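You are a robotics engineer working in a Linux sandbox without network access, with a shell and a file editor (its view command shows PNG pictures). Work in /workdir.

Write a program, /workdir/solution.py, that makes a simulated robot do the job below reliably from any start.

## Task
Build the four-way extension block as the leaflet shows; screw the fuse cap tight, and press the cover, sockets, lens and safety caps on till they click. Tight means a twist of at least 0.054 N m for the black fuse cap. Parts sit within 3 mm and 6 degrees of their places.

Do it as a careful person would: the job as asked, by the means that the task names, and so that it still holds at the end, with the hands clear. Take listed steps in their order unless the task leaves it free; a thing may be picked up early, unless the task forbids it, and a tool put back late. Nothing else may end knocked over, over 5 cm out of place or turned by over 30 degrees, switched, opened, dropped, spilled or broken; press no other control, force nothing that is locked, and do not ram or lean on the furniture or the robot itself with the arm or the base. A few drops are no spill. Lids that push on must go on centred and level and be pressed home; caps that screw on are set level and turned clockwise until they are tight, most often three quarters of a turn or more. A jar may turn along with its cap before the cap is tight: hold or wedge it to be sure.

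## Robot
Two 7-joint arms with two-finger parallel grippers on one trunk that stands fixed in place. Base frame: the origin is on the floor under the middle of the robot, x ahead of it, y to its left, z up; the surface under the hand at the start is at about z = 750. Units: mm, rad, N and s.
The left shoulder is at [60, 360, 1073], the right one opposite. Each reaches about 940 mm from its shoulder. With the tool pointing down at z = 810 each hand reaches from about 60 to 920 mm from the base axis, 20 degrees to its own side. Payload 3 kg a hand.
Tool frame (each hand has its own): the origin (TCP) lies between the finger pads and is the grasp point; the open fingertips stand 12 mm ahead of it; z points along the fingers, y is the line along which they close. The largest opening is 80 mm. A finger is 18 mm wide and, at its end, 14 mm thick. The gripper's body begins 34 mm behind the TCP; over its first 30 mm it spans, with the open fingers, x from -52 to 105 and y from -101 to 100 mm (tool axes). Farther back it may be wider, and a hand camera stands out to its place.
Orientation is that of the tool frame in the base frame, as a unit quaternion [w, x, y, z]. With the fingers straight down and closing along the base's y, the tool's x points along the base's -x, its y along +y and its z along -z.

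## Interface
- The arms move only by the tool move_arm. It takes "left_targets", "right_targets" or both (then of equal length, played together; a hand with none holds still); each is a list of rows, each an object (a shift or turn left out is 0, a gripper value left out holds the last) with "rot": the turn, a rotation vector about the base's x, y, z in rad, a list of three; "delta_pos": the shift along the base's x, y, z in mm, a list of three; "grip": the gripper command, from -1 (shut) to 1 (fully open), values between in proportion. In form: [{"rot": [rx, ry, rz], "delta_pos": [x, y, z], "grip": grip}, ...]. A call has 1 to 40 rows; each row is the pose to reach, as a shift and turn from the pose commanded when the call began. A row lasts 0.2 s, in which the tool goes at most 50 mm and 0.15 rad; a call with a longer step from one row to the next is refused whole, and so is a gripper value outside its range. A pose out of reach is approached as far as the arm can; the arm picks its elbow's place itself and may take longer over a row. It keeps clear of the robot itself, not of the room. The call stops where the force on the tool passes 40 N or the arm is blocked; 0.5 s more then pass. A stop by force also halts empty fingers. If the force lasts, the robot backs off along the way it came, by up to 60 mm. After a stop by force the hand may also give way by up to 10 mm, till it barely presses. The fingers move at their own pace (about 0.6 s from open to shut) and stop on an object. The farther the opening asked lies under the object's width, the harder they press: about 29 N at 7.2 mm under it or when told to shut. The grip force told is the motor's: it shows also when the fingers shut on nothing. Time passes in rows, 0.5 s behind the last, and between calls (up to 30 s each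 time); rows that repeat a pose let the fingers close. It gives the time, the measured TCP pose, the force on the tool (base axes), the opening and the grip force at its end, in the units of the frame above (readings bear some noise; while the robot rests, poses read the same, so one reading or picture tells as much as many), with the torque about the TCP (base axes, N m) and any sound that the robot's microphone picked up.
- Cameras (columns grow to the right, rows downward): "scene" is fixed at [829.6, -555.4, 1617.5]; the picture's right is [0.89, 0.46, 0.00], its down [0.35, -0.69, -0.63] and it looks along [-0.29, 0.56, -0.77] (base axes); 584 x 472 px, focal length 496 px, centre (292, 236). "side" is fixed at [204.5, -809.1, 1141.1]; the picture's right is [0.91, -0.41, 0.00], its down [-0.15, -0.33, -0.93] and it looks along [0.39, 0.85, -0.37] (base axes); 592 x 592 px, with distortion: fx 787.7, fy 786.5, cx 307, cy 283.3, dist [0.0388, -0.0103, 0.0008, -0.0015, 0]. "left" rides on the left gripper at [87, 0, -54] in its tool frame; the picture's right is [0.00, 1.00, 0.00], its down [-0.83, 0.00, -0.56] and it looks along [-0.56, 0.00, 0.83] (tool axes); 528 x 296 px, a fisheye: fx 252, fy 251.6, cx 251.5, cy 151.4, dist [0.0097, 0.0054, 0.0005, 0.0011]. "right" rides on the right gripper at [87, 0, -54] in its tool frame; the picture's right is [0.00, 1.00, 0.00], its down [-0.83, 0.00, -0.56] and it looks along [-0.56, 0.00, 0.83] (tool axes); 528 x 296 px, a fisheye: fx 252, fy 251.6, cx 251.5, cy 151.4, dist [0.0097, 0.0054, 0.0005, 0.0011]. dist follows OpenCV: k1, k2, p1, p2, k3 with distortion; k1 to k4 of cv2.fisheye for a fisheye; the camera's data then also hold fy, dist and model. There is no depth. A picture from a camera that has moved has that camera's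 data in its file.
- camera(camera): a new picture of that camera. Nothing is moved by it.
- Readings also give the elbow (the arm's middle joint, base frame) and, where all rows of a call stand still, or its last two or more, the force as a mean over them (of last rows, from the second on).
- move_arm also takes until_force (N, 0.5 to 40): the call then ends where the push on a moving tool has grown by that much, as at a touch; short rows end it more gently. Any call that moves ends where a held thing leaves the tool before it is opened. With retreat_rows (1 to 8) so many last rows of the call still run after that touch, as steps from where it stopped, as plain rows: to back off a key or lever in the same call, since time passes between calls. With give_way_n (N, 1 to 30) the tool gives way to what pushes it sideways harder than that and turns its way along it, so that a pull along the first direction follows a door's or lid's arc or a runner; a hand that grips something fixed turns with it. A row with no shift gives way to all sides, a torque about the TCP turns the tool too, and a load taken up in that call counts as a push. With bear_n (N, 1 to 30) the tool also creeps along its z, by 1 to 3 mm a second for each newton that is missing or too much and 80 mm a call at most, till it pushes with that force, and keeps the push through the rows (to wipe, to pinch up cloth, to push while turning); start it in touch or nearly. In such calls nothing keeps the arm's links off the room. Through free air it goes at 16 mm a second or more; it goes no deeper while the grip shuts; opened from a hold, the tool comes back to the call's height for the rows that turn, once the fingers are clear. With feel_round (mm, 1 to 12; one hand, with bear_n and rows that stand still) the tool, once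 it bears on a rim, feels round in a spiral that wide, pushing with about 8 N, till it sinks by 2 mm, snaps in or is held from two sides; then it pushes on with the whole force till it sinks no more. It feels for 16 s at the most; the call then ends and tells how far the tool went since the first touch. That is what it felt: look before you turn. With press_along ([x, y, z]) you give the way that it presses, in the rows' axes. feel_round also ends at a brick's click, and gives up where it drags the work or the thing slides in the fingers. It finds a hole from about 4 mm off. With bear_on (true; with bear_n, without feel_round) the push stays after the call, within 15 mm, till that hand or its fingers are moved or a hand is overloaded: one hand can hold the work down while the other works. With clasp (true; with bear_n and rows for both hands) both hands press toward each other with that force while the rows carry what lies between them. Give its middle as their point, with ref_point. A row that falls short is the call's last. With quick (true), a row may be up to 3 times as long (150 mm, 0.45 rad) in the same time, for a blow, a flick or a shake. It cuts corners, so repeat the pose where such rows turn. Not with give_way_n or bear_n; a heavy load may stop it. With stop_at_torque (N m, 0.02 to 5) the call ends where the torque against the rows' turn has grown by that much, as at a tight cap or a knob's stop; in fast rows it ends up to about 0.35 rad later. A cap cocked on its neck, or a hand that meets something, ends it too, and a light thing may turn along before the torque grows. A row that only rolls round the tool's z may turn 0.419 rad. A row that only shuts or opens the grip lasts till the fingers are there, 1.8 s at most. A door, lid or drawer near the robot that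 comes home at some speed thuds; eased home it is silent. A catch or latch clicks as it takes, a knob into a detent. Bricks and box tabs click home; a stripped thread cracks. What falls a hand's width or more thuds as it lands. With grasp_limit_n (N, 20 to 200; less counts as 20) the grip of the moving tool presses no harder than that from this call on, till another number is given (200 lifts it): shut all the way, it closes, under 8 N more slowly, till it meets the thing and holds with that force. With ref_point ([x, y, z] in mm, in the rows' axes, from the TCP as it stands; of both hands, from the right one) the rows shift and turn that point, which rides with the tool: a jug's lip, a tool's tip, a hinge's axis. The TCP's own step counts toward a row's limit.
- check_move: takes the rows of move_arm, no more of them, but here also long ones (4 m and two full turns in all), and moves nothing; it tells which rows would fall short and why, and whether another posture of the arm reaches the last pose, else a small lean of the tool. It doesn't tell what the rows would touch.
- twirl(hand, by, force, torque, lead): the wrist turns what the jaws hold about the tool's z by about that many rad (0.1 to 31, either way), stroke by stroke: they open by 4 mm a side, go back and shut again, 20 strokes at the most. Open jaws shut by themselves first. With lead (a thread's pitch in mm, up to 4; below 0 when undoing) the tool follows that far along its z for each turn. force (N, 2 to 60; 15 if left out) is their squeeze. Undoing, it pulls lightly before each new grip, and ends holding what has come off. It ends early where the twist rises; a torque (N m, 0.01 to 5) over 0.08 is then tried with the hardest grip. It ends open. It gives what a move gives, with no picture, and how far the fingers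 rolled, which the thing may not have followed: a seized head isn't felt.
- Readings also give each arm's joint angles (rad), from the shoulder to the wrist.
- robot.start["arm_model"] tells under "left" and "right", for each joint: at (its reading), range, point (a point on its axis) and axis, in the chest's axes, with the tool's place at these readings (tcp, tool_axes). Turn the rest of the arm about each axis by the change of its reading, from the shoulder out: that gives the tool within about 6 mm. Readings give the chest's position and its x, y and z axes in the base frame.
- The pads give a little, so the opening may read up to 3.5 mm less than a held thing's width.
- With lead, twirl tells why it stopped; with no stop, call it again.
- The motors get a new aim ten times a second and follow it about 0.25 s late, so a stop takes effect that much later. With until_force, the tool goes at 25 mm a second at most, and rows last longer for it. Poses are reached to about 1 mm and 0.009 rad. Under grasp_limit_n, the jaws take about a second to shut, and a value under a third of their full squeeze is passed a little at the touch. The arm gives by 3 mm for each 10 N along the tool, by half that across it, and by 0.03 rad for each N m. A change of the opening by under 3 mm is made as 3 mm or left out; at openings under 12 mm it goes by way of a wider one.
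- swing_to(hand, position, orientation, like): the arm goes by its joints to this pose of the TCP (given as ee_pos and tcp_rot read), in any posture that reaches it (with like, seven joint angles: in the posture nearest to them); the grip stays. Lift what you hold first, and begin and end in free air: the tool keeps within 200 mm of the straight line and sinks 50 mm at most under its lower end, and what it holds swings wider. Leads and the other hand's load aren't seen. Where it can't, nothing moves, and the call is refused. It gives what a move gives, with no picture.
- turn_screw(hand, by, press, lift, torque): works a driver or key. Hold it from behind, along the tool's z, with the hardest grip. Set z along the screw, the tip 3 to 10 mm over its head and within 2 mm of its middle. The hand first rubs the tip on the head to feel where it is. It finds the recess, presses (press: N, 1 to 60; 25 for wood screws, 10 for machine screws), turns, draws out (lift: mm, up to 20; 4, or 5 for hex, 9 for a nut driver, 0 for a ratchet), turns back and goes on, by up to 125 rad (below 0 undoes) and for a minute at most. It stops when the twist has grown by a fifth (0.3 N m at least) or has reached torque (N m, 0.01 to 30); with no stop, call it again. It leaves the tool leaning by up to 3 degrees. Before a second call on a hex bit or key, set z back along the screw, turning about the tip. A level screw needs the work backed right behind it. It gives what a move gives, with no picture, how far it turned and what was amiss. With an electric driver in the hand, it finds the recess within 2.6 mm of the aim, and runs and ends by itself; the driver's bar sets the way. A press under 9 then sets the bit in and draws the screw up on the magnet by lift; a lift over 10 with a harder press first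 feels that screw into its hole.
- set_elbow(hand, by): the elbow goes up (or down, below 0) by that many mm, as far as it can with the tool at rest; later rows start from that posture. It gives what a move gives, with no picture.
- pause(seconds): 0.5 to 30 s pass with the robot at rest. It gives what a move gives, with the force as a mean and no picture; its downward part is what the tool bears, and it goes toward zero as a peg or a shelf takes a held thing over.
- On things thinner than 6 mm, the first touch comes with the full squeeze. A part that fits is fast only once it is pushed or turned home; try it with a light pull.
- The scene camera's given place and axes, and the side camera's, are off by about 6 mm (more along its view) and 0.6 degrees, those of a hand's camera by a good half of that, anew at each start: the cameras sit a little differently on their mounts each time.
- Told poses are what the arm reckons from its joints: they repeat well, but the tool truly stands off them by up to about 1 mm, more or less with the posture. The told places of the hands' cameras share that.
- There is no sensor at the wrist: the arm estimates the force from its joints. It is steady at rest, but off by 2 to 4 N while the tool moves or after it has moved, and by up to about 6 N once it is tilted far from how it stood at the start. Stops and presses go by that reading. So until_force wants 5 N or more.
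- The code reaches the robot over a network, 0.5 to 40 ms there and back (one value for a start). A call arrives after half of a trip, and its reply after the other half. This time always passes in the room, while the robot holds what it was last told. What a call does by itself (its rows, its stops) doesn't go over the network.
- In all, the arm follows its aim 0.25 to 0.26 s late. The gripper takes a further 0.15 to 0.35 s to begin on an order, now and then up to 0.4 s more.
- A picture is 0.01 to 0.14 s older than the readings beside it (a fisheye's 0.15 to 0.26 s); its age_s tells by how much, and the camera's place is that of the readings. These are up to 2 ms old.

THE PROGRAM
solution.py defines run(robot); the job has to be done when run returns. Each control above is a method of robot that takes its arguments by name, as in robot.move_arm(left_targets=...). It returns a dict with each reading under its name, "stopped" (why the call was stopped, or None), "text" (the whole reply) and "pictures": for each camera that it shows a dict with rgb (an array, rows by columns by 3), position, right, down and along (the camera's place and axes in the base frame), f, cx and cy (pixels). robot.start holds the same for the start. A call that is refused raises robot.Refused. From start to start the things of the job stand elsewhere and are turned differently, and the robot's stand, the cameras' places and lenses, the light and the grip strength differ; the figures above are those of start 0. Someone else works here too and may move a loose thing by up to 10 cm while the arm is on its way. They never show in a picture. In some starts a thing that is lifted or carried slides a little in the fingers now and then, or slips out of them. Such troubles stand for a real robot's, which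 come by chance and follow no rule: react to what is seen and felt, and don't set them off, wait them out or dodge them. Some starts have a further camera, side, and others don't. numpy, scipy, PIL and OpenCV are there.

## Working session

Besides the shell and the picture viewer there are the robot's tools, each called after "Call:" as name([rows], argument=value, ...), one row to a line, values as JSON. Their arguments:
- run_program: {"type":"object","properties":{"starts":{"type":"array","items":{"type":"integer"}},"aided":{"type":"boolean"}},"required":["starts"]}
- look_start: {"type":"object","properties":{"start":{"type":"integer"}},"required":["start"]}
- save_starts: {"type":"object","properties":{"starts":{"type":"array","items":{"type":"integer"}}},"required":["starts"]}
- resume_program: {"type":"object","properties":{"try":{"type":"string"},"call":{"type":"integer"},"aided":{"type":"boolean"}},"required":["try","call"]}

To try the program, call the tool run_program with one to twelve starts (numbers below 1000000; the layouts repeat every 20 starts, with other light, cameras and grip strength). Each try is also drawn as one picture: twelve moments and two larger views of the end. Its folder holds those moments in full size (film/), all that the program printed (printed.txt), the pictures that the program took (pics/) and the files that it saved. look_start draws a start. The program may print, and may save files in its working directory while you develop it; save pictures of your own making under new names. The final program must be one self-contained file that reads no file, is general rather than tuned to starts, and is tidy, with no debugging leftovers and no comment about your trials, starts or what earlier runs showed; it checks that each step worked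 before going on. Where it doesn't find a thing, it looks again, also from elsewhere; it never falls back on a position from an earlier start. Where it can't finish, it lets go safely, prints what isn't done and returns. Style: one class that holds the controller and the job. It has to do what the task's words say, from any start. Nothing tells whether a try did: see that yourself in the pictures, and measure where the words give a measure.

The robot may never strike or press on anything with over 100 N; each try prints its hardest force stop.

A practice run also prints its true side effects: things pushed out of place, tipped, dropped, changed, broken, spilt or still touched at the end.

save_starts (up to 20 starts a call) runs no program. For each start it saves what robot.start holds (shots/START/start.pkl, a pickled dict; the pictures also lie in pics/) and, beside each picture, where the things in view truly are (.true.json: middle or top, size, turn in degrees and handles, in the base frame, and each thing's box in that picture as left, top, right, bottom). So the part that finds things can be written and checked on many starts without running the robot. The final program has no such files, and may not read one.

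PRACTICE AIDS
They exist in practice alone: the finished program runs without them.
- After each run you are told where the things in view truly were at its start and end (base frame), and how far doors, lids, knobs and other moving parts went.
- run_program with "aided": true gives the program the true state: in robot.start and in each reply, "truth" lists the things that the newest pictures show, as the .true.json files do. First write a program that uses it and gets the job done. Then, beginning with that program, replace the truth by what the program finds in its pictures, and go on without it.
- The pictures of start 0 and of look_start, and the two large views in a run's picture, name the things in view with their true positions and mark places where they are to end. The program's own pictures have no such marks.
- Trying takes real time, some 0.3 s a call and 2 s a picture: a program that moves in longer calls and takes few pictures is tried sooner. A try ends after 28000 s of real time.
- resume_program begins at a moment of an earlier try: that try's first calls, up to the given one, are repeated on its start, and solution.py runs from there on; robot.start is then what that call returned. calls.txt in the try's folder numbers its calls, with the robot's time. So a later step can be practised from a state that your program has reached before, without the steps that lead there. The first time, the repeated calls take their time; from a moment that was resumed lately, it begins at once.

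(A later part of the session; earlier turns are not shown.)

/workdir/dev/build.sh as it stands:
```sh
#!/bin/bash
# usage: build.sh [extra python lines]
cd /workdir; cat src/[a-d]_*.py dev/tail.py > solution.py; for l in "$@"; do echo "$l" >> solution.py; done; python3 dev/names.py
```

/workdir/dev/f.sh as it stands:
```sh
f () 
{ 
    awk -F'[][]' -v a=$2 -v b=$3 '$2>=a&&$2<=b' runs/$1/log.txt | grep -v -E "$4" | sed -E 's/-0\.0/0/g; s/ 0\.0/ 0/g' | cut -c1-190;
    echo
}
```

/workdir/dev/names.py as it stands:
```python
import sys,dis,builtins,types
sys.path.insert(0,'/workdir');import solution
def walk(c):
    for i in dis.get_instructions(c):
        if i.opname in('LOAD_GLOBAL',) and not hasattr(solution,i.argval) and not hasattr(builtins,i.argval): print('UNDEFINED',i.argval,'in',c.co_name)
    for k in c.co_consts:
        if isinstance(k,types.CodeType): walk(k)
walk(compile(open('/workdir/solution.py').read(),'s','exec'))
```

Call:
run_program(starts=[120,121,122,123,124,126,128,129,130,131,132,135], aided=true)

```text
start 120: the program ran to its end; ended at 1042 s after 629 calls; force stops 0; side effects: none; picture: runs/026_start120/film.png
truly, at the start (base frame, mm): black mains inlet middle [744.0, 474.0, 773.0], turned 57.0 degrees; brown contact rail middle [525.0, 355.0, 778.0], turned -90.0 degrees; green contact rail middle [575.0, 355.0, 778.0], turned -90.0 degrees; blue contact rail middle [625.0, 355.0, 778.0], turned -90.0 degrees; red push switch middle [695.0, 325.0, 779.0], turned -90.0 degrees; cartridge fuse middle [695.0, 270.0, 778.0], turned -90.0 degrees; white extension block cover middle [690.0, 50.0, 769.0], turned -90.0 degrees; black fuse cap middle [700.0, -170.0, 770.0], turned -90.0 degrees; orange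 pilot lens middle [700.0, -225.0, 777.0], turned -90.0 degrees; grey socket insert middle [535.0, -180.0, 769.0], turned -90.0 degrees; grey socket insert middle [448.0, -369.0, 763.0], turned 45.0 degrees; grey socket insert middle [617.0, -180.0, 769.0], turned -90.0 degrees; grey socket insert middle [617.0, -255.0, 769.0], turned -90.0 degrees; yellow safety cap middle [444.0, -280.0, 762.0], turned -159.0 degrees; yellow safety cap middle [617.0, -330.0, 776.0], turned -90.0 degrees; white extension block base middle [580.0, 50.0, 778.0], turned -90.0 degrees
truly, at the end (base frame, mm): black mains inlet middle [580.0, 204.0, 776.0], turned -90.0 degrees; brown contact rail middle [565.0, -3.0, 775.0], turned -90.0 degrees; green contact rail middle [581.0, -2.0, 775.0], turned -90.0 degrees; blue contact rail middle [595.0, -2.0, 775.0], turned -90.0 degrees; red push switch middle [580.0, 171.0, 782.0], turned -90.0 degrees; cartridge fuse middle [580.0, 114.0, 792.0], turned -102.0 degrees; white extension block cover middle [580.0, 50.0, 786.0], turned -90.0 degrees; black fuse cap middle [580.0, 114.0, 804.0], turned -59.0 degrees; orange pilot lens middle [580.0, 142.0, 796.0], turned -41.0 degrees; grey socket insert middle [581.0, -78.0, 794.0], turned -90.0 degrees; grey socket insert middle [580.0, 72.0, 794.0], turned 90.0 degrees; grey socket insert middle [580.0, -28.0, 794.0], turned -90.0 degrees; grey socket insert middle [580.0, 22.0, 794.0], turned -90.0 degrees; yellow safety cap middle [580.0, -28.0, 803.0], turned -90.0 degrees; yellow safety cap middle [581.0, -78.0, 803.0], turned -90.0 degrees
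truly, parts that move: top left built-in cupboard drawer slides from 0 (shut) to 353 (open) mm: 0 at the start, 0 to 0 on the way, 0 at the end
The extension block is built.

start 121: the program ran to its end; ended at 1089 s after 644 calls; force stops 0; side effects: none; picture: runs/026_start121/film.png
truly, at the start (base frame, mm): black mains inlet middle [677.0, 530.0, 773.0], turned 80.0 degrees; brown contact rail middle [575.0, 405.0, 778.0], turned -90.0 degrees; green contact rail middle [625.0, 405.0, 778.0], turned -90.0 degrees; blue contact rail middle [675.0, 405.0, 778.0], turned -90.0 degrees; red push switch middle [751.0, 533.0, 779.0], turned 152.0 degrees; cartridge fuse middle [745.0, 320.0, 778.0], turned -90.0 degrees; white extension block cover middle [740.0, 100.0, 769.0], turned -90.0 degrees; black fuse cap middle [750.0, -120.0, 770.0], turned -90.0 degrees; orange pilot lens middle [750.0, -175.0, 777.0], turned -90.0 degrees; grey socket insert middle [476.0, -202.0, 757.0], turned 4.0 degrees; grey socket insert middle [493.0, -279.0, 759.0], turned 127.0 degrees; grey socket insert middle [667.0, -130.0, 769.0], turned -90.0 degrees; grey socket insert middle [667.0, -205.0, 769.0], turned -90.0 degrees; yellow safety cap middle [585.0, -280.0, 776.0], turned -90.0 degrees; yellow safety cap middle [667.0, -280.0, 776.0], turned -90.0 degrees; white extension block base middle [630.0, 100.0, 778.0], turned -90.0 degrees
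truly, at the end (base frame, mm): black mains inlet middle [630.0, 253.0, 776.0], turned -89.0 degrees; brown contact rail middle [615.0, 48.0, 775.0], turned -90.0 degrees; green contact rail middle [630.0, 48.0, 775.0], turned -90.0 degrees; blue contact rail middle [645.0, 48.0, 775.0], turned -90.0 degrees; red push switch middle [630.0, 220.0, 782.0], turned 90.0 degrees; cartridge fuse middle [630.0, 165.0, 792.0], turned -113.0 degrees; white extension block cover middle [630.0, 101.0, 786.0], turned -90.0 degrees; black fuse cap middle [630.0, 165.0, 804.0], turned -60.0 degrees; orange pilot lens middle [630.0, 193.0, 796.0], turned -44.0 degrees; grey socket insert middle [630.0, -27.0, 794.0], turned 90.0 degrees; grey socket insert middle [630.0, 123.0, 794.0], turned 90.0 degrees; grey socket insert middle [630.0, 23.0, 794.0], turned -90.0 degrees; grey socket insert middle [630.0, 73.0, 794.0], turned -90.0 degrees; yellow safety cap middle [630.0, -27.0, 803.0], turned 90.0 degrees; yellow safety cap middle [630.0, 23.0, 803.0], turned -90.0 degrees
The extension block is built.

start 122: the program ran to its end; ended at 930 s after 587 calls; force stops 0; side effects: none; picture: runs/026_start122/film.png
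truly, at the start (base frame, mm): black mains inlet middle [695.0, 340.0, 773.0], turned -90.0 degrees; brown contact rail middle [525.0, 305.0, 778.0], turned -90.0 degrees; green contact rail middle [575.0, 305.0, 778.0], turned -90.0 degrees; blue contact rail middle [625.0, 305.0, 778.0], turned -90.0 degrees; red push switch middle [735.0, 427.0, 779.0], turned 12.0 degrees; cartridge fuse middle [695.0, 220.0, 778.0], turned -90.0 degrees; white extension block cover middle [690.0, 0.0, 769.0], turned -90.0 degrees; black fuse cap middle [700.0, -220.0, 770.0], turned -90.0 degrees; orange pilot lens middle [700.0, -275.0, 777.0], turned -90.0 degrees; grey socket insert middle [535.0, -230.0, 769.0], turned -90.0 degrees; grey socket insert middle [437.0, -315.0, 757.0], turned -107.0 degrees; grey socket insert middle [617.0, -230.0, 769.0], turned -90.0 degrees; grey socket insert middle [617.0, -305.0, 769.0], turned -90.0 degrees; yellow safety cap middle [535.0, -380.0, 776.0], turned -90.0 degrees; yellow safety cap middle [617.0, -380.0, 776.0], turned -90.0 degrees; white extension block base middle [580.0, 0.0, 778.0], turned -90.0 degrees
truly, at the end (base frame, mm): black mains inlet middle [581.0, 154.0, 776.0], turned -90.0 degrees; brown contact rail middle [565.0, -52.0, 775.0], turned -90.0 degrees; green contact rail middle [580.0, -52.0, 775.0], turned -90.0 degrees; blue contact rail middle [596.0, -52.0, 775.0], turned -90.0 degrees; red push switch middle [581.0, 121.0, 782.0], turned -90.0 degrees; cartridge fuse middle [581.0, 65.0, 792.0], turned -107.0 degrees; white extension block cover middle [581.0, 0.0, 786.0], turned -90.0 degrees; black fuse cap middle [581.0, 64.0, 804.0], turned -60.0 degrees; orange pilot lens middle [581.0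, 92.0, 796.0], turned -44.0 degrees; grey socket insert middle [581.0, -28.0, 794.0], turned -90.0 degrees; grey socket insert middle [581.0, -128.0, 794.0], turned -90.0 degrees; grey socket insert middle [581.0, -78.0, 794.0], turned -91.0 degrees; grey socket insert middle [581.0, 22.0, 794.0], turned -90.0 degrees; yellow safety cap middle [581.0, -78.0, 803.0], turned -90.0 degrees; yellow safety cap middle [581.0, -128.0, 803.0], turned -90.0 degrees
The extension block is built.

start 123: the program ran to its end; ended at 912 s after 581 calls; force stops 0; side effects: none; picture: runs/026_start123/film.png
truly, at the start (base frame, mm): black mains inlet middle [853.0, 429.0, 773.0], turned 9.0 degrees; brown contact rail middle [675.0, 305.0, 778.0], turned -90.0 degrees; green contact rail middle [725.0, 305.0, 778.0], turned -90.0 degrees; blue contact rail middle [775.0, 305.0, 778.0], turned -90.0 degrees; red push switch middle [782.0, 431.0, 779.0], turned -20.0 degrees; cartridge fuse middle [845.0, 220.0, 778.0], turned -90.0 degrees; white extension block cover middle [840.0, 0.0, 769.0], turned -90.0 degrees; black fuse cap middle [850.0, -220.0, 770.0], turned -90.0 degrees; orange pilot lens middle [850.0, -275.0, 777.0], turned -90.0 degrees; grey socket insert middle [583.0, -298.0, 757.0], turned -117.0 degrees; grey socket insert middle [685.0, -305.0, 769.0], turned -90.0 degrees; grey socket insert middle [767.0, -230.0, 769.0], turned -90.0 degrees; grey socket insert middle [767.0, -305.0, 769.0], turned -90.0 degrees; yellow safety cap middle [588.0, -176.0, 762.0], turned 18.0 degrees; yellow safety cap middle [767.0, -380.0, 776.0], turned -90.0 degrees; white extension block base middle [730.0, 0.0, 778.0], turned -90.0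 degrees
truly, at the end (base frame, mm): black mains inlet middle [729.0, 152.0, 776.0], turned -89.0 degrees; brown contact rail middle [714.0, -54.0, 775.0], turned -90.0 degrees; green contact rail middle [729.0, -54.0, 775.0], turned -90.0 degrees; blue contact rail middle [744.0, -54.0, 775.0], turned -90.0 degrees; red push switch middle [729.0, 119.0, 782.0], turned -90.0 degrees; cartridge fuse middle [729.0, 63.0, 792.0], turned -106.0 degrees; white extension block cover middle [729.0, -1.0, 786.0], turned -90.0 degrees; black fuse cap middle [729.0, 63.0, 804.0], turned -75.0 degrees; orange pilot lens middle [729.0, 91.0, 796.0], turned -30.0 degrees; grey socket insert middle [729.0, -129.0, 794.0], turned -90.0 degrees; grey socket insert middle [729.0, -29.0, 794.0], turned -90.0 degrees; grey socket insert middle [729.0, -79.0, 794.0], turned -90.0 degrees; grey socket insert middle [729.0, 21.0, 794.0], turned -90.0 degrees; yellow safety cap middle [729.0, -79.0, 803.0], turned -90.0 degrees; yellow safety cap middle [729.0, -129.0, 803.0], turned -90.0 degrees
truly, parts that move: top left built-in cupboard drawer slides from 0 (shut) to 353 (open) mm: 0 at the start, 0 to 0 on the way, 0 at the end
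The extension block is built.

start 124: the program ran to its end; ended at 852 s after 537 calls; force stops 0; side effects: none; picture: runs/026_start124/film.png
truly, at the start (base frame, mm): black mains inlet middle [754.0, 469.0, 773.0], turned -111.0 degrees; brown contact rail middle [525.0, 355.0, 778.0], turned -90.0 degrees; green contact rail middle [575.0, 355.0, 778.0], turned -90.0 degrees; blue contact rail middle [625.0, 355.0, 778.0], turned -90.0 degrees; red push switch middle [670.0, 490.0, 779.0], turned 92.0 degrees; cartridge fuse middle [695.0, 270.0, 778.0], turned -90.0 degrees; white extension block cover middle [690.0, 50.0, 769.0], turned -90.0 degrees; black fuse cap middle [700.0, -170.0, 770.0], turned -90.0 degrees; orange pilot lens middle [700.0, -225.0, 777.0], turned -90.0 degrees; grey socket insert middle [449.0, -205.0, 762.0], turned -15.0 degrees; grey socket insert middle [436.0, -308.0, 757.0], turned -150.0 degrees; grey socket insert middle [617.0, -180.0, 769.0], turned -90.0 degrees; grey socket insert middle [617.0, -255.0, 769.0], turned -90.0 degrees; yellow safety cap middle [535.0, -330.0, 776.0], turned -90.0 degrees; yellow safety cap middle [617.0, -330.0, 776.0], turned -90.0 degrees; white extension block base middle [580.0, 50.0, 778.0], turned -90.0 degrees
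truly, at the end (base frame, mm): black mains inlet middle [581.0, 203.0, 776.0], turned -90.0 degrees; brown contact rail middle [566.0, -3.0, 775.0], turned -90.0 degrees; green contact rail middle [581.0, -3.0, 775.0], turned -90.0 degrees; blue contact rail middle [596.0, -3.0, 775.0], turned -90.0 degrees; red push switch middle [581.0, 170.0, 782.0], turned -90.0 degrees; cartridge fuse middle [581.0, 114.0, 792.0], turned -105.0 degrees; white extension block cover middle [581.0, 50.0, 786.0], turned -90.0 degrees; black fuse cap middle [581.0, 114.0, 804.0], turned -60.0 degrees; orange pilot lens middle [581.0, 142.0, 796.0], turned -45.0 degrees; grey socket insert middle [581.0, 72.0, 794.0], turned 90.0 degrees; grey socket insert middle [581.0, -78.0, 794.0], turned -90.0 degrees; grey socket insert middle [581.0, -28.0, 794.0], turned -90.0 degrees; grey socket insert middle [581.0, 22.0, 794.0], turned -90.0 degrees; yellow safety cap middle [581.0, -28.0, 803.0], turned -90.0 degrees; yellow safety cap middle [581.0, -78.0, 803.0], turned -90.0 degrees
truly, parts that move: top left built-in cupboard drawer slides from 0 (shut) to 353 (open) mm: 0 at the start, 0 to 0 on the way, 0 at the end
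The extension block is built.

start 126: the program ran to its end; ended at 825 s after 529 calls; force stops 0; side effects: none; picture: runs/026_start126/film.png
truly, at the start (base frame, mm): black mains inlet middle [736.0, 418.0, 773.0], turned 94.0 degrees; brown contact rail middle [575.0, 305.0, 778.0], turned -90.0 degrees; green contact rail middle [625.0, 305.0, 778.0], turned -90.0 degrees; blue contact rail middle [675.0, 305.0, 778.0], turned -90.0 degrees; red push switch middle [745.0, 275.0, 779.0], turned -90.0 degrees; cartridge fuse middle [745.0, 220.0, 778.0], turned -90.0 degrees; white extension block cover middle [740.0, 0.0, 769.0], turned -90.0 degrees; black fuse cap middle [750.0, -220.0, 770.0], turned -90.0 degrees; orange pilot lens middle [750.0, -275.0, 777.0], turned -90.0 degrees; grey socket insert middle [585.0, -230.0, 769.0], turned -90.0 degrees; grey socket insert middle [496.0, -205.0, 759.0], turned 101.0 degrees; grey socket insert middle [667.0, -230.0, 769.0], turned -90.0 degrees; grey socket insert middle [667.0, -305.0, 769.0], turned -90.0 degrees; yellow safety cap middle [506.0, -441.0, 762.0], turned 94.0 degrees; yellow safety cap middle [667.0, -380.0, 776.0], turned -90.0 degrees; white extension block base middle [630.0, 0.0, 778.0], turned -90.0 degrees
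truly, at the end (base frame, mm): black mains inlet middle [630.0, 153.0, 776.0], turned -90.0 degrees; brown contact rail middle [615.0, -53.0, 775.0], turned -90.0 degrees; green contact rail middle [630.0, -53.0, 775.0], turned -90.0 degrees; blue contact rail middle [645.0, -52.0, 775.0], turned -90.0 degrees; red push switch middle [630.0, 121.0, 782.0], turned -90.0 degrees; cartridge fuse middle [630.0, 64.0, 792.0], turned -106.0 degrees; white extension block cover middle [630.0, 0.0, 786.0], turned -90.0 degrees; black fuse cap middle [630.0, 64.0, 804.0], turned -75.0 degrees; orange pilot lens middle [630.0, 92.0, 796.0], turned -30.0 degrees; grey socket insert middle [630.0, -28.0, 794.0], turned -90.0 degrees; grey socket insert middle [630.0, -128.0, 794.0], turned 90.0 degrees; grey socket insert middle [630.0, -78.0, 794.0], turned -90.0 degrees; grey socket insert middle [630.0, 22.0, 794.0], turned -90.0 degrees; yellow safety cap middle [630.0, -78.0, 803.0], turned 90.0 degrees; yellow safety cap middle [630.0, -128.0, 803.0], turned -90.0 degrees
truly, parts that move: top left built-in cupboard drawer slides from 0 (shut) to 353 (open) mm: 0 at the start, 0 to 0 on the way, 0 at the end
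The extension block is built.

start 128: the program ran to its end; ended at 1127 s after 675 calls; force stops 0; side effects: none; picture: runs/026_start128/film.png
truly, at the start (base frame, mm): black mains inlet middle [836.0, 585.0, 773.0], turned -138.0 degrees; brown contact rail middle [675.0, 455.0, 778.0], turned -90.0 degrees; green contact rail middle [725.0, 455.0, 778.0], turned -90.0 degrees; blue contact rail middle [775.0, 455.0, 778.0], turned -90.0 degrees; red push switch middle [845.0, 425.0, 779.0], turned -90.0 degrees; cartridge fuse middle [845.0, 370.0, 778.0], turned -90.0 degrees; white extension block cover middle [840.0, 150.0, 769.0], turned -90.0 degrees; black fuse cap middle [850.0, -70.0, 770.0], turned -90.0 degrees; orange pilot lens middle [850.0, -125.0, 777.0], turned -90.0 degrees; grey socket insert middle [596.0, -8.0, 759.0], turned -101.0 degrees; grey socket insert middle [685.0, -155.0, 769.0], turned -90.0 degrees; grey socket insert middle [767.0, -80.0, 769.0], turned -90.0 degrees; grey socket insert middle [767.0, -155.0, 769.0], turned -90.0 degrees; yellow safety cap middle [584.0, -230.0, 762.0], turned -152.0 degrees; yellow safety cap middle [767.0, -230.0, 776.0], turned -90.0 degrees; grey trousers middle [594.0, -793.0, 764.0], its own corners (two of the hem, then the upper outer ends) [[372.0, -1060.0, 752.0], [568.0, -1222.0, 756.0], [804.0, -852.0, 756.0], [932.0, -576.0, 756.0]], the middle of its top edge [884.0, -745.0, 752.0], 54% lying open
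truly, at the end (base frame, mm): black mains inlet middle [730.0, 303.0, 776.0], turned -90.0 degrees; brown contact rail middle [715.0, 98.0, 775.0], turned -90.0 degrees; green contact rail middle [730.0, 97.0, 775.0], turned -90.0 degrees; blue contact rail middle [746.0, 97.0, 775.0], turned -90.0 degrees; red push switch middle [730.0, 270.0, 782.0], turned 90.0 degrees; cartridge fuse middle [730.0, 214.0, 792.0], turned -105.0 degrees; white extension block cover middle [730.0, 150.0, 786.0], turned -90.0 degrees; black fuse cap middle [730.0, 214.0, 804.0], turned 135.0 degrees; orange pilot lens middle [730.0, 242.0, 796.0], turned 90.0 degrees; grey socket insert middle [731.0, 22.0, 794.0], turned -90.0 degrees; grey socket insert middle [730.0, 122.0, 794.0], turned -90.0 degrees; grey socket insert middle [731.0, 72.0, 794.0], turned -90.0 degrees; grey socket insert middle [730.0, 172.0, 794.0], turned -90.0 degrees; yellow safety cap middle [731.0, 72.0, 803.0], turned -90.0 degrees; yellow safety cap middle [731.0, 22.0, 803.0], turned -90.0 degrees
truly, parts that move: top left built-in cupboard drawer slides from 0 (shut) to 353 (open) mm: 0 at the start, 0 to 0 on the way, 0 at the end
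The extension block is built.

start 129: the program ran to its end; ended at 960 s after 594 calls; force stops 0; side effects: none; picture: runs/026_start129/film.png
truly, at the start (base frame, mm): black mains inlet middle [700.0, 520.0, 773.0], turned 16.0 degrees; brown contact rail middle [525.0, 405.0, 778.0], turned -90.0 degrees; green contact rail middle [575.0, 405.0, 778.0], turned -90.0 degrees; blue contact rail middle [625.0, 405.0, 778.0], turned -90.0 degrees; red push switch middle [695.0, 375.0, 779.0], turned -90.0 degrees; cartridge fuse middle [695.0, 320.0, 778.0], turned -90.0 degrees; white extension block cover middle [690.0, 100.0, 769.0], turned -90.0 degrees; black fuse cap middle [700.0, -120.0, 770.0], turned -90.0 degrees; orange pilot lens middle [700.0, -175.0, 777.0], turned -90.0 degrees; grey socket insert middle [440.0, -190.0, 757.0], turned 80.0 degrees; grey socket insert middle [430.0, -125.0, 757.0], turned -172.0 degrees; grey socket insert middle [617.0, -130.0, 769.0], turned -90.0 degrees; grey socket insert middle [617.0, -205.0, 769.0], turned -90.0 degrees; yellow safety cap middle [448.0, -299.0, 762.0], turned 144.0 degrees; yellow safety cap middle [617.0, -280.0, 776.0], turned -90.0 degrees; white extension block base middle [580.0, 100.0, 778.0], turned -90.0 degrees
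truly, at the end (base frame, mm): black mains inlet middle [580.0, 253.0, 776.0], turned -90.0 degrees; brown contact rail middle [565.0, 47.0, 775.0], turned -90.0 degrees; green contact rail middle [580.0, 47.0, 775.0], turned -90.0 degrees; blue contact rail middle [595.0, 47.0, 775.0], turned -90.0 degrees; red push switch middle [580.0, 220.0, 782.0], turned 90.0 degrees; cartridge fuse middle [580.0, 164.0, 792.0], turned -105.0 degrees; white extension block cover middle [581.0, 100.0, 786.0], turned -90.0 degrees; black fuse cap middle [581.0, 164.0, 804.0], turned -59.0 degrees; orange pilot lens middle [581.0, 192.0, 796.0], turned -42.0 degrees; grey socket insert middle [581.0, -28.0, 794.0], turned 90.0 degrees; grey socket insert middle [581.0, 72.0, 794.0], turned -90.0 degrees; grey socket insert middle [581.0, 22.0, 794.0], turned -90.0 degrees; grey socket insert middle [581.0, 122.0, 794.0], turned -90.0 degrees; yellow safety cap middle [581.0, 22.0, 803.0], turned 90.0 degrees; yellow safety cap middle [581.0, -28.0, 803.0], turned -90.0 degrees; white extension block base middle [581.0, 100.0, 778.0], turned -90.0 degrees
truly, parts that move: top left built-in cupboard drawer slides from 0 (shut) to 353 (open) mm: 0 at the start, 0 to 0 on the way, 0 at the end
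The extension block is built.

start 130: the program ran to its end; ended at 974 s after 591 calls; force stops 0; side effects: none; picture: runs/026_start130/film.png
truly, at the start (base frame, mm): black mains inlet middle [745.0, 372.0, 773.0], turned 27.0 degrees; brown contact rail middle [525.0, 255.0, 778.0], turned -90.0 degrees; green contact rail middle [575.0, 255.0, 778.0], turned -90.0 degrees; blue contact rail middle [625.0, 255.0, 778.0], turned -90.0 degrees; red push switch middle [664.0, 379.0, 779.0], turned -73.0 degrees; cartridge fuse middle [695.0, 170.0, 778.0], turned -90.0 degrees; white extension block cover middle [690.0, -50.0, 769.0], turned -90.0 degrees; black fuse cap middle [700.0, -270.0, 770.0], turned -90.0 degrees; orange pilot lens middle [700.0, -325.0, 777.0], turned -90.0 degrees; grey socket insert middle [535.0, -280.0, 769.0], turned -90.0 degrees; grey socket insert middle [448.0, -271.0, 763.0], turned -42.0 degrees; grey socket insert middle [617.0, -280.0, 769.0], turned -90.0 degrees; grey socket insert middle [617.0, -355.0, 769.0], turned -90.0 degrees; yellow safety cap middle [439.0, -443.0, 762.0], turned -62.0 degrees; yellow safety cap middle [617.0, -430.0, 776.0], turned -90.0 degrees; white extension block base middle [580.0, -50.0, 778.0], turned -90.0 degrees
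truly, at the end (base frame, mm): black mains inlet middle [580.0, 103.0, 776.0], turned -90.0 degrees; brown contact rail middle [566.0, -103.0, 775.0], turned -90.0 degrees; green contact rail middle [581.0, -103.0, 775.0], turned -90.0 degrees; blue contact rail middle [596.0, -103.0, 775.0], turned -90.0 degrees; red push switch middle [581.0, 70.0, 782.0], turned -90.0 degrees; cartridge fuse middle [581.0, 14.0, 792.0], turned -104.0 degrees; white extension block cover middle [581.0, -50.0, 786.0], turned -90.0 degrees; black fuse cap middle [581.0, 14.0, 804.0], turned -75.0 degrees; orange pilot lens middle [581.0, 42.0, 796.0], turned -30.0 degrees; grey socket insert middle [581.0, -178.0, 794.0], turned -90.0 degrees; grey socket insert middle [581.0, -28.0, 794.0], turned 90.0 degrees; grey socket insert middle [581.0, -128.0, 794.0], turned -90.0 degrees; grey socket insert middle [581.0, -78.0, 794.0], turned -90.0 degrees; yellow safety cap middle [581.0, -128.0, 803.0], turned -90.0 degrees; yellow safety cap middle [581.0, -178.0, 803.0], turned -89.0 degrees
The extension block is built.

start 131: the program ran to its end; ended at 1022 s after 598 calls; force stops 0; side effects: none; picture: runs/026_start131/film.png
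truly, at the start (base frame, mm): black mains inlet middle [617.0, 540.0, 773.0], turned -88.0 degrees; brown contact rail middle [525.0, 405.0, 778.0], turned -90.0 degrees; green contact rail middle [575.0, 405.0, 778.0], turned -90.0 degrees; blue contact rail middle [625.0, 405.0, 778.0], turned -90.0 degrees; red push switch middle [714.0, 519.0, 779.0], turned -138.0 degrees; cartridge fuse middle [695.0, 320.0, 778.0], turned -90.0 degrees; white extension block cover middle [690.0, 100.0, 769.0], turned -90.0 degrees; black fuse cap middle [700.0, -120.0, 770.0], turned -90.0 degrees; orange pilot lens middle [700.0, -175.0, 777.0], turned -90.0 degrees; grey socket insert middle [443.0, -43.0, 759.0], turned -132.0 degrees; grey socket insert middle [443.0, -122.0, 759.0], turned 134.0 degrees; grey socket insert middle [617.0, -130.0, 769.0], turned -90.0 degrees; grey socket insert middle [617.0, -205.0, 769.0], turned -90.0 degrees; yellow safety cap middle [454.0, -188.0, 762.0], turned -47.0 degrees; yellow safety cap middle [617.0, -280.0, 776.0], turned -90.0 degrees; white extension block base middle [580.0, 100.0, 778.0], turned -90.0 degrees
truly, at the end (base frame, mm): black mains inlet middle [581.0, 254.0, 776.0], turned -90.0 degrees; brown contact rail middle [566.0, 48.0, 775.0], turned -90.0 degrees; green contact rail middle [581.0, 48.0, 775.0], turned -90.0 degrees; blue contact rail middle [596.0, 48.0, 775.0], turned -90.0 degrees; red push switch middle [581.0, 220.0, 782.0], turned 90.0 degrees; cartridge fuse middle [581.0, 165.0, 792.0], turned -104.0 degrees; white extension block cover middle [581.0, 100.0, 786.0], turned -90.0 degrees; black fuse cap middle [581.0, 164.0, 804.0], turned -60.0 degrees; orange pilot lens middle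 [581.0, 192.0, 796.0], turned -44.0 degrees; grey socket insert middle [581.0, 22.0, 794.0], turned 90.0 degrees; grey socket insert middle [581.0, 122.0, 794.0], turned 90.0 degrees; grey socket insert middle [581.0, 72.0, 794.0], turned -90.0 degrees; grey socket insert middle [581.0, -28.0, 794.0], turned -91.0 degrees; yellow safety cap middle [581.0, 22.0, 803.0], turned -90.0 degrees; yellow safety cap middle [581.0, -28.0, 803.0], turned -90.0 degrees; white extension block base middle [581.0, 100.0, 778.0], turned -90.0 degrees
truly, parts that move: top left built-in cupboard drawer slides from 0 (shut) to 353 (open) mm: 0 at the start, 0 to 0 on the way, 0 at the end
The extension block is built.

start 132: the program ran to its end; ended at 815 s after 527 calls; force stops 0; side effects: none; picture: runs/026_start132/film.png
truly, at the start (base frame, mm): black mains inlet middle [669.0, 431.0, 773.0], turned 66.0 degrees; brown contact rail middle [525.0, 305.0, 778.0], turned -90.0 degrees; green contact rail middle [575.0, 305.0, 778.0], turned -90.0 degrees; blue contact rail middle [625.0, 305.0, 778.0], turned -90.0 degrees; red push switch middle [728.0, 414.0, 779.0], turned 136.0 degrees; cartridge fuse middle [695.0, 220.0, 778.0], turned -90.0 degrees; white extension block cover middle [690.0, 0.0, 769.0], turned -90.0 degrees; black fuse cap middle [700.0, -220.0, 770.0], turned -90.0 degrees; orange pilot lens middle [700.0, -275.0, 777.0], turned -90.0 degrees; grey socket insert middle [434.0, -230.0, 757.0], turned 112.0 degrees; grey socket insert middle [535.0, -305.0, 769.0], turned -90.0 degrees; grey socket insert middle [617.0, -230.0, 769.0], turned -90.0 degrees; grey socket insert middle [617.0, -305.0, 769.0], turned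 -90.0 degrees; yellow safety cap middle [430.0, -349.0, 762.0], turned -98.0 degrees; yellow safety cap middle [617.0, -380.0, 776.0], turned -90.0 degrees; white extension block base middle [580.0, 0.0, 778.0], turned -90.0 degrees
truly, at the end (base frame, mm): black mains inlet middle [581.0, 154.0, 776.0], turned -90.0 degrees; brown contact rail middle [565.0, -52.0, 775.0], turned -90.0 degrees; green contact rail middle [580.0, -52.0, 775.0], turned -90.0 degrees; blue contact rail middle [595.0, -52.0, 775.0], turned -90.0 degrees; red push switch middle [580.0, 120.0, 782.0], turned 90.0 degrees; cartridge fuse middle [581.0, 65.0, 792.0], turned -107.0 degrees; white extension block cover middle [580.0, 0.0, 786.0], turned -90.0 degrees; black fuse cap middle [580.0, 64.0, 804.0], turned -60.0 degrees; orange pilot lens middle [580.0, 92.0, 796.0], turned -44.0 degrees; grey socket insert middle [580.0, -128.0, 794.0], turned 90.0 degrees; grey socket insert middle [580.0, -28.0, 794.0], turned -90.0 degrees; grey socket insert middle [580.0, -78.0, 794.0], turned -90.0 degrees; grey socket insert middle [580.0, 22.0, 794.0], turned -90.0 degrees; yellow safety cap middle [580.0, -78.0, 803.0], turned -90.0 degrees; yellow safety cap middle [580.0, -128.0, 803.0], turned -90.0 degrees
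The extension block is built.

start 135: the program ran to its end; ended at 868 s after 551 calls; force stops 0; side effects: none; picture: runs/026_start135/film.png
truly, at the start (base frame, mm): black mains inlet middle [745.0, 290.0, 773.0], turned -90.0 degrees; brown contact rail middle [575.0, 255.0, 778.0], turned -90.0 degrees; green contact rail middle [625.0, 255.0, 778.0], turned -90.0 degrees; blue contact rail middle [675.0, 255.0, 778.0], turned -90.0 degrees; red push switch middle [784.0, 361.0, 779.0], turned 9.0 degrees; cartridge fuse middle [745.0, 170.0, 778.0], turned -90.0 degrees; white extension block cover middle [740.0, -50.0, 769.0], turned -90.0 degrees; black fuse cap middle [750.0, -270.0, 770.0], turned -90.0 degrees; orange pilot lens middle [750.0, -325.0, 777.0], turned -90.0 degrees; grey socket insert middle [585.0, -280.0, 769.0], turned -90.0 degrees; grey socket insert middle [484.0, -236.0, 757.0], turned -27.0 degrees; grey socket insert middle [667.0, -280.0, 769.0], turned -90.0 degrees; grey socket insert middle [667.0, -355.0, 769.0], turned -90.0 degrees; yellow safety cap middle [479.0, -306.0, 762.0], turned -97.0 degrees; yellow safety cap middle [667.0, -430.0, 776.0], turned -90.0 degrees; white extension block base middle [630.0, -50.0, 778.0], turned -90.0 degrees
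truly, at the end (base frame, mm): black mains inlet middle [630.0, 103.0, 776.0], turned -90.0 degrees; brown contact rail middle [616.0, -103.0, 775.0], turned -90.0 degrees; green contact rail middle [630.0, -103.0, 775.0], turned -90.0 degrees; blue contact rail middle [645.0, -103.0, 775.0], turned -90.0 degrees; red push switch middle [630.0, 70.0, 782.0], turned -90.0 degrees; cartridge fuse middle [630.0, 14.0, 792.0], turned -105.0 degrees; white extension block cover middle [631.0, -50.0, 786.0], turned -90.0 degrees; black fuse cap middle [630.0, 14.0, 804.0], turned -60.0 degrees; orange pilot lens middle [630.0, 42.0, 796.0], turned -30.0 degrees; grey socket insert middle [631.0, -78.0, 794.0], turned -90.0 degrees; grey socket insert middle [631.0, -178.0, 794.0], turned 90.0 degrees; grey socket insert middle [631.0, -128.0, 794.0], turned -90.0 degrees; grey socket insert middle [630.0, -28.0, 794.0], turned -90.0 degrees; yellow safety cap middle [631.0, -128.0, 803.0], turned -89.0 degrees; yellow safety cap middle [631.0, -178.0, 803.0], turned -89.0 degrees
truly, parts that move: top left built-in cupboard drawer slides from 0 (shut) to 353 (open) mm: 0 at the start, 0 to 0 on the way, 0 at the end
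The extension block is built.
```

```bash
cd /workdir && python3 dev/ev.py 026
```

```text
120 E380 fusecap7:yaw@[-60.0] | socket9:rubx7@366 | socket10:rub@401 | socket11:rub@430 | socket12:lean@445,PINCH@452,TAKE@452,exam@475 | safetycap13:TAKE@516,exam@543 | safetycap14:TAKE@576,exam@601
121 E400 greenrail3:rubx2@195 | cover5:ERRblock@257(-4.3 -0.5 2.4) | fusecap7:yaw@[-60.0] | socket9:rubx15@373 | socket11:LOST@433,MOUNT@440,exam@466,lean@473 | socket12:lean@503,relay@503,ERRblock@513(-5.9 -5.3 4.4) | safetycap13:LOST@559,MOUNT@561,exam@586 | safetycap14:rub@636
122 E399 inlet0:TAKE@91,exam@116,rub@140 | greenrail3:rub@223 | bluerail4:insp@256,MOUNT@256,rubx2@283 | cover5:ERRblock@322(4.2 1.0 2.2),insp@322 | fusecap7:yaw@[-60.0] | socket9:rubx3@437 | socket11:rubx2@497
123 E380 inlet0:rub@111 | fusecap7:relay@299,yaw@[-75.0] | lens8:rub@376 | socket12:slidx2@481(-0.4 -0.1 3.7|0.0 -0.0 0.0),rubx23@488,INS@507
124 E407 inlet0:rubx4@112 | fusecap7:yaw@[-60.0] | socket9:rubx2@380 | socket10:rub@410 | socket11:rubx2@440 | socket12:lean@455,rub@474
126 E365 inlet0:rub@116 | cover5:rub@256 | fusecap7:yaw@[-75.0] | socket9:lean@366 | socket11:rub@435 | socket12:rub@465
128 E427 cover5:rubx11@245 | fusecap7:relay@299,yaw@[135.0] | lens8:relay@362,exam@402 | socket9:lean@441 | socket10:rubx3@484 | socket12:relayx2@532,PINCH@538,TAKE@538,exam@561,rub@608
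129 E403 bluerail4:rub@224 | fusecap7:yaw@[-59.0] | lens8:TAKE@323,exam@348 | socket9:rubx3@400 | socket10:rubx2@433 | socket11:rubx4@463 | socket12:PINCH@485,TAKE@485,exam@509
130 E370 cover5:rubx15@248,ERRblock@269(3.7 -0.6 1.7),insp@269 | fusecap7:yaw@[-75.0] | socket9:rubx2@388 | socket11:rubx2@446 | socket12:exam@502,lean@509
131 E406 cover5:ERRblock@254(-5.2 0.5 1.9) | fusecap7:yaw@[-60.0] | socket9:TAKE@353,exam@378,rubx8@401 | socket10:rub@437 | socket11:lean@450,relay@450 | socket12:lean@501,relay@501,rubx2@536
132 E371 inlet0:rub@114 | fusecap7:yaw@[-60.0] | socket9:rubx2@369 | socket10:slid@392(-0.6 -0.1 2.3|-0.0 0.0 -0.0),rubx7@399 | socket12:rub@464
135 E360 cover5:rub@248 | fusecap7:yaw@[-59.0] | lens8:TAKE@325,exam@349 | socket9:rubx3@401 | socket10:rubx2@432
```

```bash
cd /workdir && source dev/f.sh; f 026_start120 436 478 "~|spot"; f 026_start129 470 512 "~|spot"; f 026_start128 520 564 "~|spot"; f 026_start122 240 262 "~|spot"
```

```text
[437]  block 0.84>0.85 (579.7 51.0 761.8|0.0 0 0.2) T-err(-0.3 1.0 0.2) yaw 0 Ttilt 0
[437]  inspect 0.89>0.89 (-0.1 0.3 -0.2|0 0 0.3) misfit 0.5 T-err(-0.5 0.1 0.6) yaw -0 Ttilt 0
[437] ===== socket 12 cpu 145
[441]  confirm True 0.17 0.43 (447.2 -365.9 750.6|0 0 -42.6)
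[445]  settle 0.29<<0.74 (449.4 -368.9 755.9|4.8 -11.5 -45.3)
[445]  pinch right final cost 0.5 w48 s0.77 (445.4 -369.0 775.0|0.0 -12.1 44.7) -> (579.5 72.1 807.0|0 0 90.0) T-err(0 0 0.8) yaw -1 Ttilt 13
[449]    pinch/lower r t713 (445.5 -369.0 774.9) F (0.1 0.4 0.7) op 55.6 E-375  
[450]    grasp/set_opening r t714 (445.1 -369.1 774.8) F (-0.6 -0.1 0.1) op 0 E-374  
[451]    grasp/set_opening r t715 (445.1 -369.1 774.8) F (-0.6 -0.1 0.2) op 56.4 E-374  
[452]  PINCH FAILED
[452]  TAKE FAILED 0.77
[475]  EXAMINE True socket tilt 0 (356.9 -345.8 757.6) T-err(-0.1 0.2 0.6) yaw 0 Ttilt 0

[470]    release/set_opening r t746 (579.8 21.9 805.4) F (1.4 2.3 0.1) op 55.6 E-182  
[473]  block 0.88>0.88 (579.7 99.7 761.4|0 0 0.1) T-err(-0.3 0.7 -0.2) yaw 0 Ttilt 0
[473]  inspect 0.88>0.88 (0 0.3 -0.1|0 0 -0.1) misfit 0.3 T-err(0.1 0.8 0.2) yaw 0 Ttilt 0
[473] ===== socket 12 cpu 154
[476]  confirm True 0.66 0.66 (617.0 -205.5 762.2|0 0 0.2)
[479]  settle 0.70>0.70 (617.0 -205.2 762.2|0.0 0 0.2)
[479]  pinch right final cost 0.7 w48 s0.78 (617.0 -205.0 781.7|0.0 0 90.0) -> (579.9 121.8 806.7|0.0 0 90.1) T-err(0.0 0 0.2) yaw 0 Ttilt 0
[482]    pinch/lower r t763 (617.3 -204.6 781.2) F (0.7 2.0 -0.6) op 56.5 E-261  
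[483]    grasp/set_opening r t764 (617.2 -204.8 781.2) F (1.0 2.0 -1.1) op 0 E-261  
[484]    grasp/set_opening r t765 (617.1 -204.8 781.2) F (1.0 2.0 -1.0) op 55.8 E-261  
[485]  PINCH FAILED
[485]  TAKE FAILED 0.78
[509]  EXAMINE True socket tilt 0 (705.6 -215.8 769.2) T-err(-0.4 0.2 0.2) yaw 0 Ttilt 0

[520]    insert/lower r t842 (729.0 72.6 807.8) F (1.7 1.0 0.9) op 47.6 E-177 touch 
[521]    press/lower r t846 (729.8 72.5 806.6) F (-0.3 0.1 2.5) op 47.6 E-178 touch ['heard: snap']
[522]    mount/release r t847 (729.0 72.4 806.6) F (1.6 0.8 1.3) op 47.6 E-178  
[523]    release/set_opening r t848 (728.7 72.4 805.2) F (1.5 0.4 0.6) op 55.8 E-177  
[526]  block 0.85>0.87 (729.0 150.3 761.1|0.0 0 0.5) T-err(-1.0 0.3 -0.5) yaw 0 Ttilt 0
[526]  inspect 0.87>0.87 (0.0 0.3 0|0 0 0.1) misfit 0.3 T-err(-0.4 0.3 0.1) yaw 0 Ttilt 0
[526] ===== socket 12 cpu 171
[529]  confirm True 0.61 0.64 (766.2 -154.7 762.1|0 0 0.3)
[532]  settle 0.60>0.61 (766.4 -154.6 761.8|0.0 0 0.3)
[532]  pinch right RELAY cost 3.4 w42 s0.53 (766.4 -154.6 781.3|0.0 0 0.3) -> (654.1 -89.9 781.6|0.0 0 0.2) T-err(-0.6 0.4 -0.2) yaw 0 Ttilt 0
[535]    pinch/lower r t872 (766.7 -154.8 780.9) F (1.4 1.4 0.5) op 50.6 E-209  
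[536]    grasp/set_opening r t873 (766.7 -154.7 780.8) F (0.9 0.1 -0.3) op 0 E-209  
[537]    grasp/set_opening r t875 (766.7 -154.7 780.8) F (0.9 0.1 -0.3) op 50.2 E-209  
[538]  PINCH FAILED
[538]  TAKE FAILED 0.53
[561]  EXAMINE True socket tilt 0 (832.3 -169.7 769.1) T-err(-0.7 0.3 0.1) yaw 1 Ttilt 0

[245]  held 0.64>0.64 0.64>0.64 (-0.1 -0.1 0|0.0 0 -0.1) T-err(-1.0 -0.1 0.1) yaw -0 Ttilt 0
[245]  block 0.70>0.70 (579.3 0.8 762.5|0.0 0 0.3) T-err(-0.7 0.8 0.9) yaw 0 Ttilt 0
[249]  held 0.53>0.52 0.53>0.53 (0 0 0|0.0 0 0) T-err(-0.9 0.2 0.4) yaw -0 Ttilt 0
[249]  block 0.64>0.64 (579.4 1.2 762.6|0.0 0 0.4) T-err(-0.6 1.1 0.9) yaw 0 Ttilt 0
[249]  seat (595.3 -101.7 789.9)
[250]    mount/insert l t391 (594.8 -101.9 801.9) F (0.6 -0.5 0.2) op 14.8 E134  
[251]    insert/lower l t393 (595.1 -101.4 791.4) F (0.4 0 2.2) op 15.2 E132 touch 
[252]    mount/release l t394 (595.1 -101.4 791.4) F (0.5 0.4 2.1) op 15.2 E132  
[253]    release/set_opening l t395 (594.9 -101.4 791.5) F (0.3 -0.7 1.9) op 23.0 E133  
[256]  block 0.66>0.67 (579.5 0.9 762.4|0.0 0 0.4) T-err(-0.5 0.9 0.8) yaw 0 Ttilt 0
[256]  inspect 0.24<<0.61 (0.4 1.3 3.1|2.7 -1.5 0.2) misfit 7.7 T-err(0.0 -1.8 -3.8) yaw 0 Ttilt 2
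[256]  MOUNT FAILED
```

```bash
cd /workdir && dev/build.sh "ONBLOCK=75;SLIP={'cover':1,'socket':2,'safety cap':1}"
```

```text
(no output)
```

Call:
run_program(starts=[101,106,109,108], aided=true)

```text
start 101: the program ran to its end; ended at 1442 s after 769 calls; force stops 0; side effects: none; picture: runs/027_start101/film.png
truly, at the start (base frame, mm): black mains inlet middle [677.0, 530.0, 773.0], turned 80.0 degrees; brown contact rail middle [575.0, 405.0, 778.0], turned -90.0 degrees; green contact rail middle [625.0, 405.0, 778.0], turned -90.0 degrees; blue contact rail middle [675.0, 405.0, 778.0], turned -90.0 degrees; red push switch middle [751.0, 533.0, 779.0], turned 152.0 degrees; cartridge fuse middle [745.0, 320.0, 778.0], turned -90.0 degrees; white extension block cover middle [740.0, 100.0, 769.0], turned -90.0 degrees; black fuse cap middle [750.0, -120.0, 770.0], turned -90.0 degrees; orange pilot lens middle [750.0, -175.0, 777.0], turned -90.0 degrees; grey socket insert middle [476.0, -202.0, 757.0], turned 4.0 degrees; grey socket insert middle [493.0, -279.0, 759.0], turned 127.0 degrees; grey socket insert middle [667.0, -130.0, 769.0], turned -90.0 degrees; grey socket insert middle [667.0, -205.0, 769.0], turned -90.0 degrees; yellow safety cap middle [585.0, -280.0, 776.0], turned -90.0 degrees; yellow safety cap middle [667.0, -280.0, 776.0], turned -90.0 degrees; white extension block base middle [630.0, 100.0, 778.0], turned -90.0 degrees
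truly, at the end (base frame, mm): black mains inlet middle [630.0, 254.0, 776.0], turned -90.0 degrees; brown contact rail middle [616.0, 48.0, 775.0], turned -90.0 degrees; green contact rail middle [631.0, 48.0, 775.0], turned -90.0 degrees; blue contact rail middle [646.0, 48.0, 775.0], turned -90.0 degrees; red push switch middle [631.0, 220.0, 782.0], turned 90.0 degrees; cartridge fuse middle [631.0, 164.0, 792.0], turned -106.0 degrees; white extension block cover middle [631.0, 100.0, 786.0], turned -90.0 degrees; black fuse cap middle [631.0, 164.0, 804.0], turned -60.0 degrees; orange pilot lens middle [631.0, 192.0, 796.0], turned -45.0 degrees; grey socket insert middle [631.0, -28.0, 794.0], turned 90.0 degrees; grey socket insert middle [631.0, 122.0, 794.0], turned 90.0 degrees; grey socket insert middle [631.0, 22.0, 794.0], turned -90.0 degrees; grey socket insert middle [631.0, 72.0, 794.0], turned -90.0 degrees; yellow safety cap middle [631.0, -28.0, 803.0], turned -91.0 degrees; yellow safety cap middle [631.0, 22.0, 803.0], turned -90.0 degrees
The extension block is built.

start 106: the program ran to its end; ended at 1862 s after 985 calls; force stops 0; side effects: none; picture: runs/027_start106/film.png
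truly, at the start (base frame, mm): black mains inlet middle [736.0, 418.0, 773.0], turned 94.0 degrees; brown contact rail middle [575.0, 305.0, 778.0], turned -90.0 degrees; green contact rail middle [625.0, 305.0, 778.0], turned -90.0 degrees; blue contact rail middle [675.0, 305.0, 778.0], turned -90.0 degrees; red push switch middle [745.0, 275.0, 779.0], turned -90.0 degrees; cartridge fuse middle [745.0, 220.0, 778.0], turned -90.0 degrees; white extension block cover middle [740.0, 0.0, 769.0], turned -90.0 degrees; black fuse cap middle [750.0, -220.0, 770.0], turned -90.0 degrees; orange pilot lens middle [750.0, -275.0, 777.0], turned -90.0 degrees; grey socket insert middle [585.0, -230.0, 769.0], turned -90.0 degrees; grey socket insert middle [496.0, -205.0, 759.0], turned 101.0 degrees; grey socket insert middle [667.0, -230.0, 769.0], turned -90.0 degrees; grey socket insert middle [667.0, -305.0, 769.0], turned -90.0 degrees; yellow safety cap middle [506.0, -441.0, 762.0], turned 94.0 degrees; yellow safety cap middle [667.0, -380.0, 776.0], turned -90.0 degrees; white extension block base middle [630.0, 0.0, 778.0], turned -90.0 degrees
truly, at the end (base frame, mm): black mains inlet middle [630.0, 152.0, 776.0], turned -90.0 degrees; brown contact rail middle [615.0, -54.0, 775.0], turned -90.0 degrees; green contact rail middle [630.0, -54.0, 775.0], turned -90.0 degrees; blue contact rail middle [645.0, -54.0, 775.0], turned -90.0 degrees; red push switch middle [630.0, 120.0, 782.0], turned -90.0 degrees; cartridge fuse middle [630.0, 64.0, 792.0], turned -107.0 degrees; white extension block cover middle [630.0, 0.0, 786.0], turned -90.0 degrees; black fuse cap middle [630.0, 64.0, 804.0], turned -75.0 degrees; orange pilot lens middle [630.0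, 92.0, 796.0], turned -31.0 degrees; grey socket insert middle [630.0, -128.0, 794.0], turned -90.0 degrees; grey socket insert middle [630.0, -28.0, 794.0], turned 90.0 degrees; grey socket insert middle [630.0, 22.0, 794.0], turned 90.0 degrees; grey socket insert middle [629.0, -78.0, 794.0], turned -90.0 degrees; yellow safety cap middle [630.0, -128.0, 803.0], turned -91.0 degrees; yellow safety cap middle [630.0, -78.0, 803.0], turned -90.0 degrees
truly, parts that move: top left built-in cupboard drawer slides from 0 (shut) to 353 (open) mm: 0 at the start, 0 to 0 on the way, 0 at the end
The extension block is built.

start 109: the program ran to its end; ended at 1659 s after 891 calls; force stops 0; side effects: none; picture: runs/027_start109/film.png
truly, at the start (base frame, mm): black mains inlet middle [700.0, 520.0, 773.0], turned 16.0 degrees; brown contact rail middle [525.0, 405.0, 778.0], turned -90.0 degrees; green contact rail middle [575.0, 405.0, 778.0], turned -90.0 degrees; blue contact rail middle [625.0, 405.0, 778.0], turned -90.0 degrees; red push switch middle [695.0, 375.0, 779.0], turned -90.0 degrees; cartridge fuse middle [695.0, 320.0, 778.0], turned -90.0 degrees; white extension block cover middle [690.0, 100.0, 769.0], turned -90.0 degrees; black fuse cap middle [700.0, -120.0, 770.0], turned -90.0 degrees; orange pilot lens middle [700.0, -175.0, 777.0], turned -90.0 degrees; grey socket insert middle [440.0, -190.0, 757.0], turned 80.0 degrees; grey socket insert middle [430.0, -125.0, 757.0], turned -172.0 degrees; grey socket insert middle [617.0, -130.0, 769.0], turned -90.0 degrees; grey socket insert middle [617.0, -205.0, 769.0], turned -90.0 degrees; yellow safety cap middle [448.0, -299.0, 762.0], turned 144.0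 degrees; yellow safety cap middle [617.0, -280.0, 776.0], turned -90.0 degrees; white extension block base middle [580.0, 100.0, 778.0], turned -90.0 degrees
truly, at the end (base frame, mm): black mains inlet middle [580.0, 253.0, 776.0], turned -90.0 degrees; brown contact rail middle [566.0, 48.0, 775.0], turned -90.0 degrees; green contact rail middle [581.0, 47.0, 775.0], turned -90.0 degrees; blue contact rail middle [596.0, 48.0, 775.0], turned -90.0 degrees; red push switch middle [580.0, 220.0, 782.0], turned 90.0 degrees; cartridge fuse middle [581.0, 164.0, 792.0], turned -102.0 degrees; white extension block cover middle [581.0, 100.0, 786.0], turned -90.0 degrees; black fuse cap middle [581.0, 164.0, 804.0], turned -75.0 degrees; orange pilot lens middle [581.0, 192.0, 796.0], turned -44.0 degrees; grey socket insert middle [581.0, -28.0, 794.0], turned 90.0 degrees; grey socket insert middle [581.0, 72.0, 794.0], turned -90.0 degrees; grey socket insert middle [581.0, 122.0, 794.0], turned -90.0 degrees; grey socket insert middle [581.0, 22.0, 794.0], turned -90.0 degrees; yellow safety cap middle [581.0, -28.0, 803.0], turned -90.0 degrees; yellow safety cap middle [581.0, 22.0, 803.0], turned -89.0 degrees; white extension block base middle [581.0, 100.0, 778.0], turned -90.0 degrees
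The extension block is built.

start 108: the program ran to its end; ended at 1592 s after 882 calls; force stops 0; side effects: none; picture: runs/027_start108/film.png
truly, at the start (base frame, mm): black mains inlet middle [836.0, 585.0, 773.0], turned -138.0 degrees; brown contact rail middle [675.0, 455.0, 778.0], turned -90.0 degrees; green contact rail middle [725.0, 455.0, 778.0], turned -90.0 degrees; blue contact rail middle [775.0, 455.0, 778.0], turned -90.0 degrees; red push switch middle [845.0, 425.0, 779.0], turned -90.0 degrees; cartridge fuse middle [845.0, 370.0, 778.0], turned -90.0 degrees; white extension block cover middle [840.0, 150.0, 769.0], turned -90.0 degrees; black fuse cap middle [850.0, -70.0, 770.0], turned -90.0 degrees; orange pilot lens middle [850.0, -125.0, 777.0], turned -90.0 degrees; grey socket insert middle [596.0, -8.0, 759.0], turned -101.0 degrees; grey socket insert middle [685.0, -155.0, 769.0], turned -90.0 degrees; grey socket insert middle [767.0, -80.0, 769.0], turned -90.0 degrees; grey socket insert middle [767.0, -155.0, 769.0], turned -90.0 degrees; yellow safety cap middle [584.0, -230.0, 762.0], turned -153.0 degrees; yellow safety cap middle [767.0, -230.0, 776.0], turned -90.0 degrees; white extension block base middle [730.0, 150.0, 778.0], turned -90.0 degrees
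truly, at the end (base frame, mm): black mains inlet middle [730.0, 302.0, 776.0], turned -90.0 degrees; brown contact rail middle [716.0, 96.0, 775.0], turned -90.0 degrees; green contact rail middle [731.0, 97.0, 775.0], turned -90.0 degrees; blue contact rail middle [746.0, 96.0, 775.0], turned -90.0 degrees; red push switch middle [730.0, 270.0, 782.0], turned 90.0 degrees; cartridge fuse middle [731.0, 214.0, 792.0], turned -103.0 degrees; white extension block cover middle [731.0, 150.0, 786.0], turned -90.0 degrees; black fuse cap middle [731.0, 214.0, 804.0], turned 134.0 degrees; orange pilot lens middle [731.0, 242.0, 796.0], turned 90.0 degrees; grey socket insert middle [731.0, 122.0, 794.0], turned -90.0 degrees; grey socket insert middle [731.0, 172.0, 794.0], turned 90.0 degrees; grey socket insert middle [731.0, 72.0, 794.0], turned -90.0 degrees; grey socket insert middle [731.0, 22.0, 794.0], turned -90.0 degrees; yellow safety cap middle [731.0, 72.0, 803.0], turned 90.0 degrees; yellow safety cap middle [731.0, 22.0, 803.0], turned -90.0 degrees
truly, parts that move: top left built-in cupboard drawer slides from 0 (shut) to 353 (open) mm: 0 at the start, 0 to 0 on the way, 0 at the end
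The extension block is built.
```

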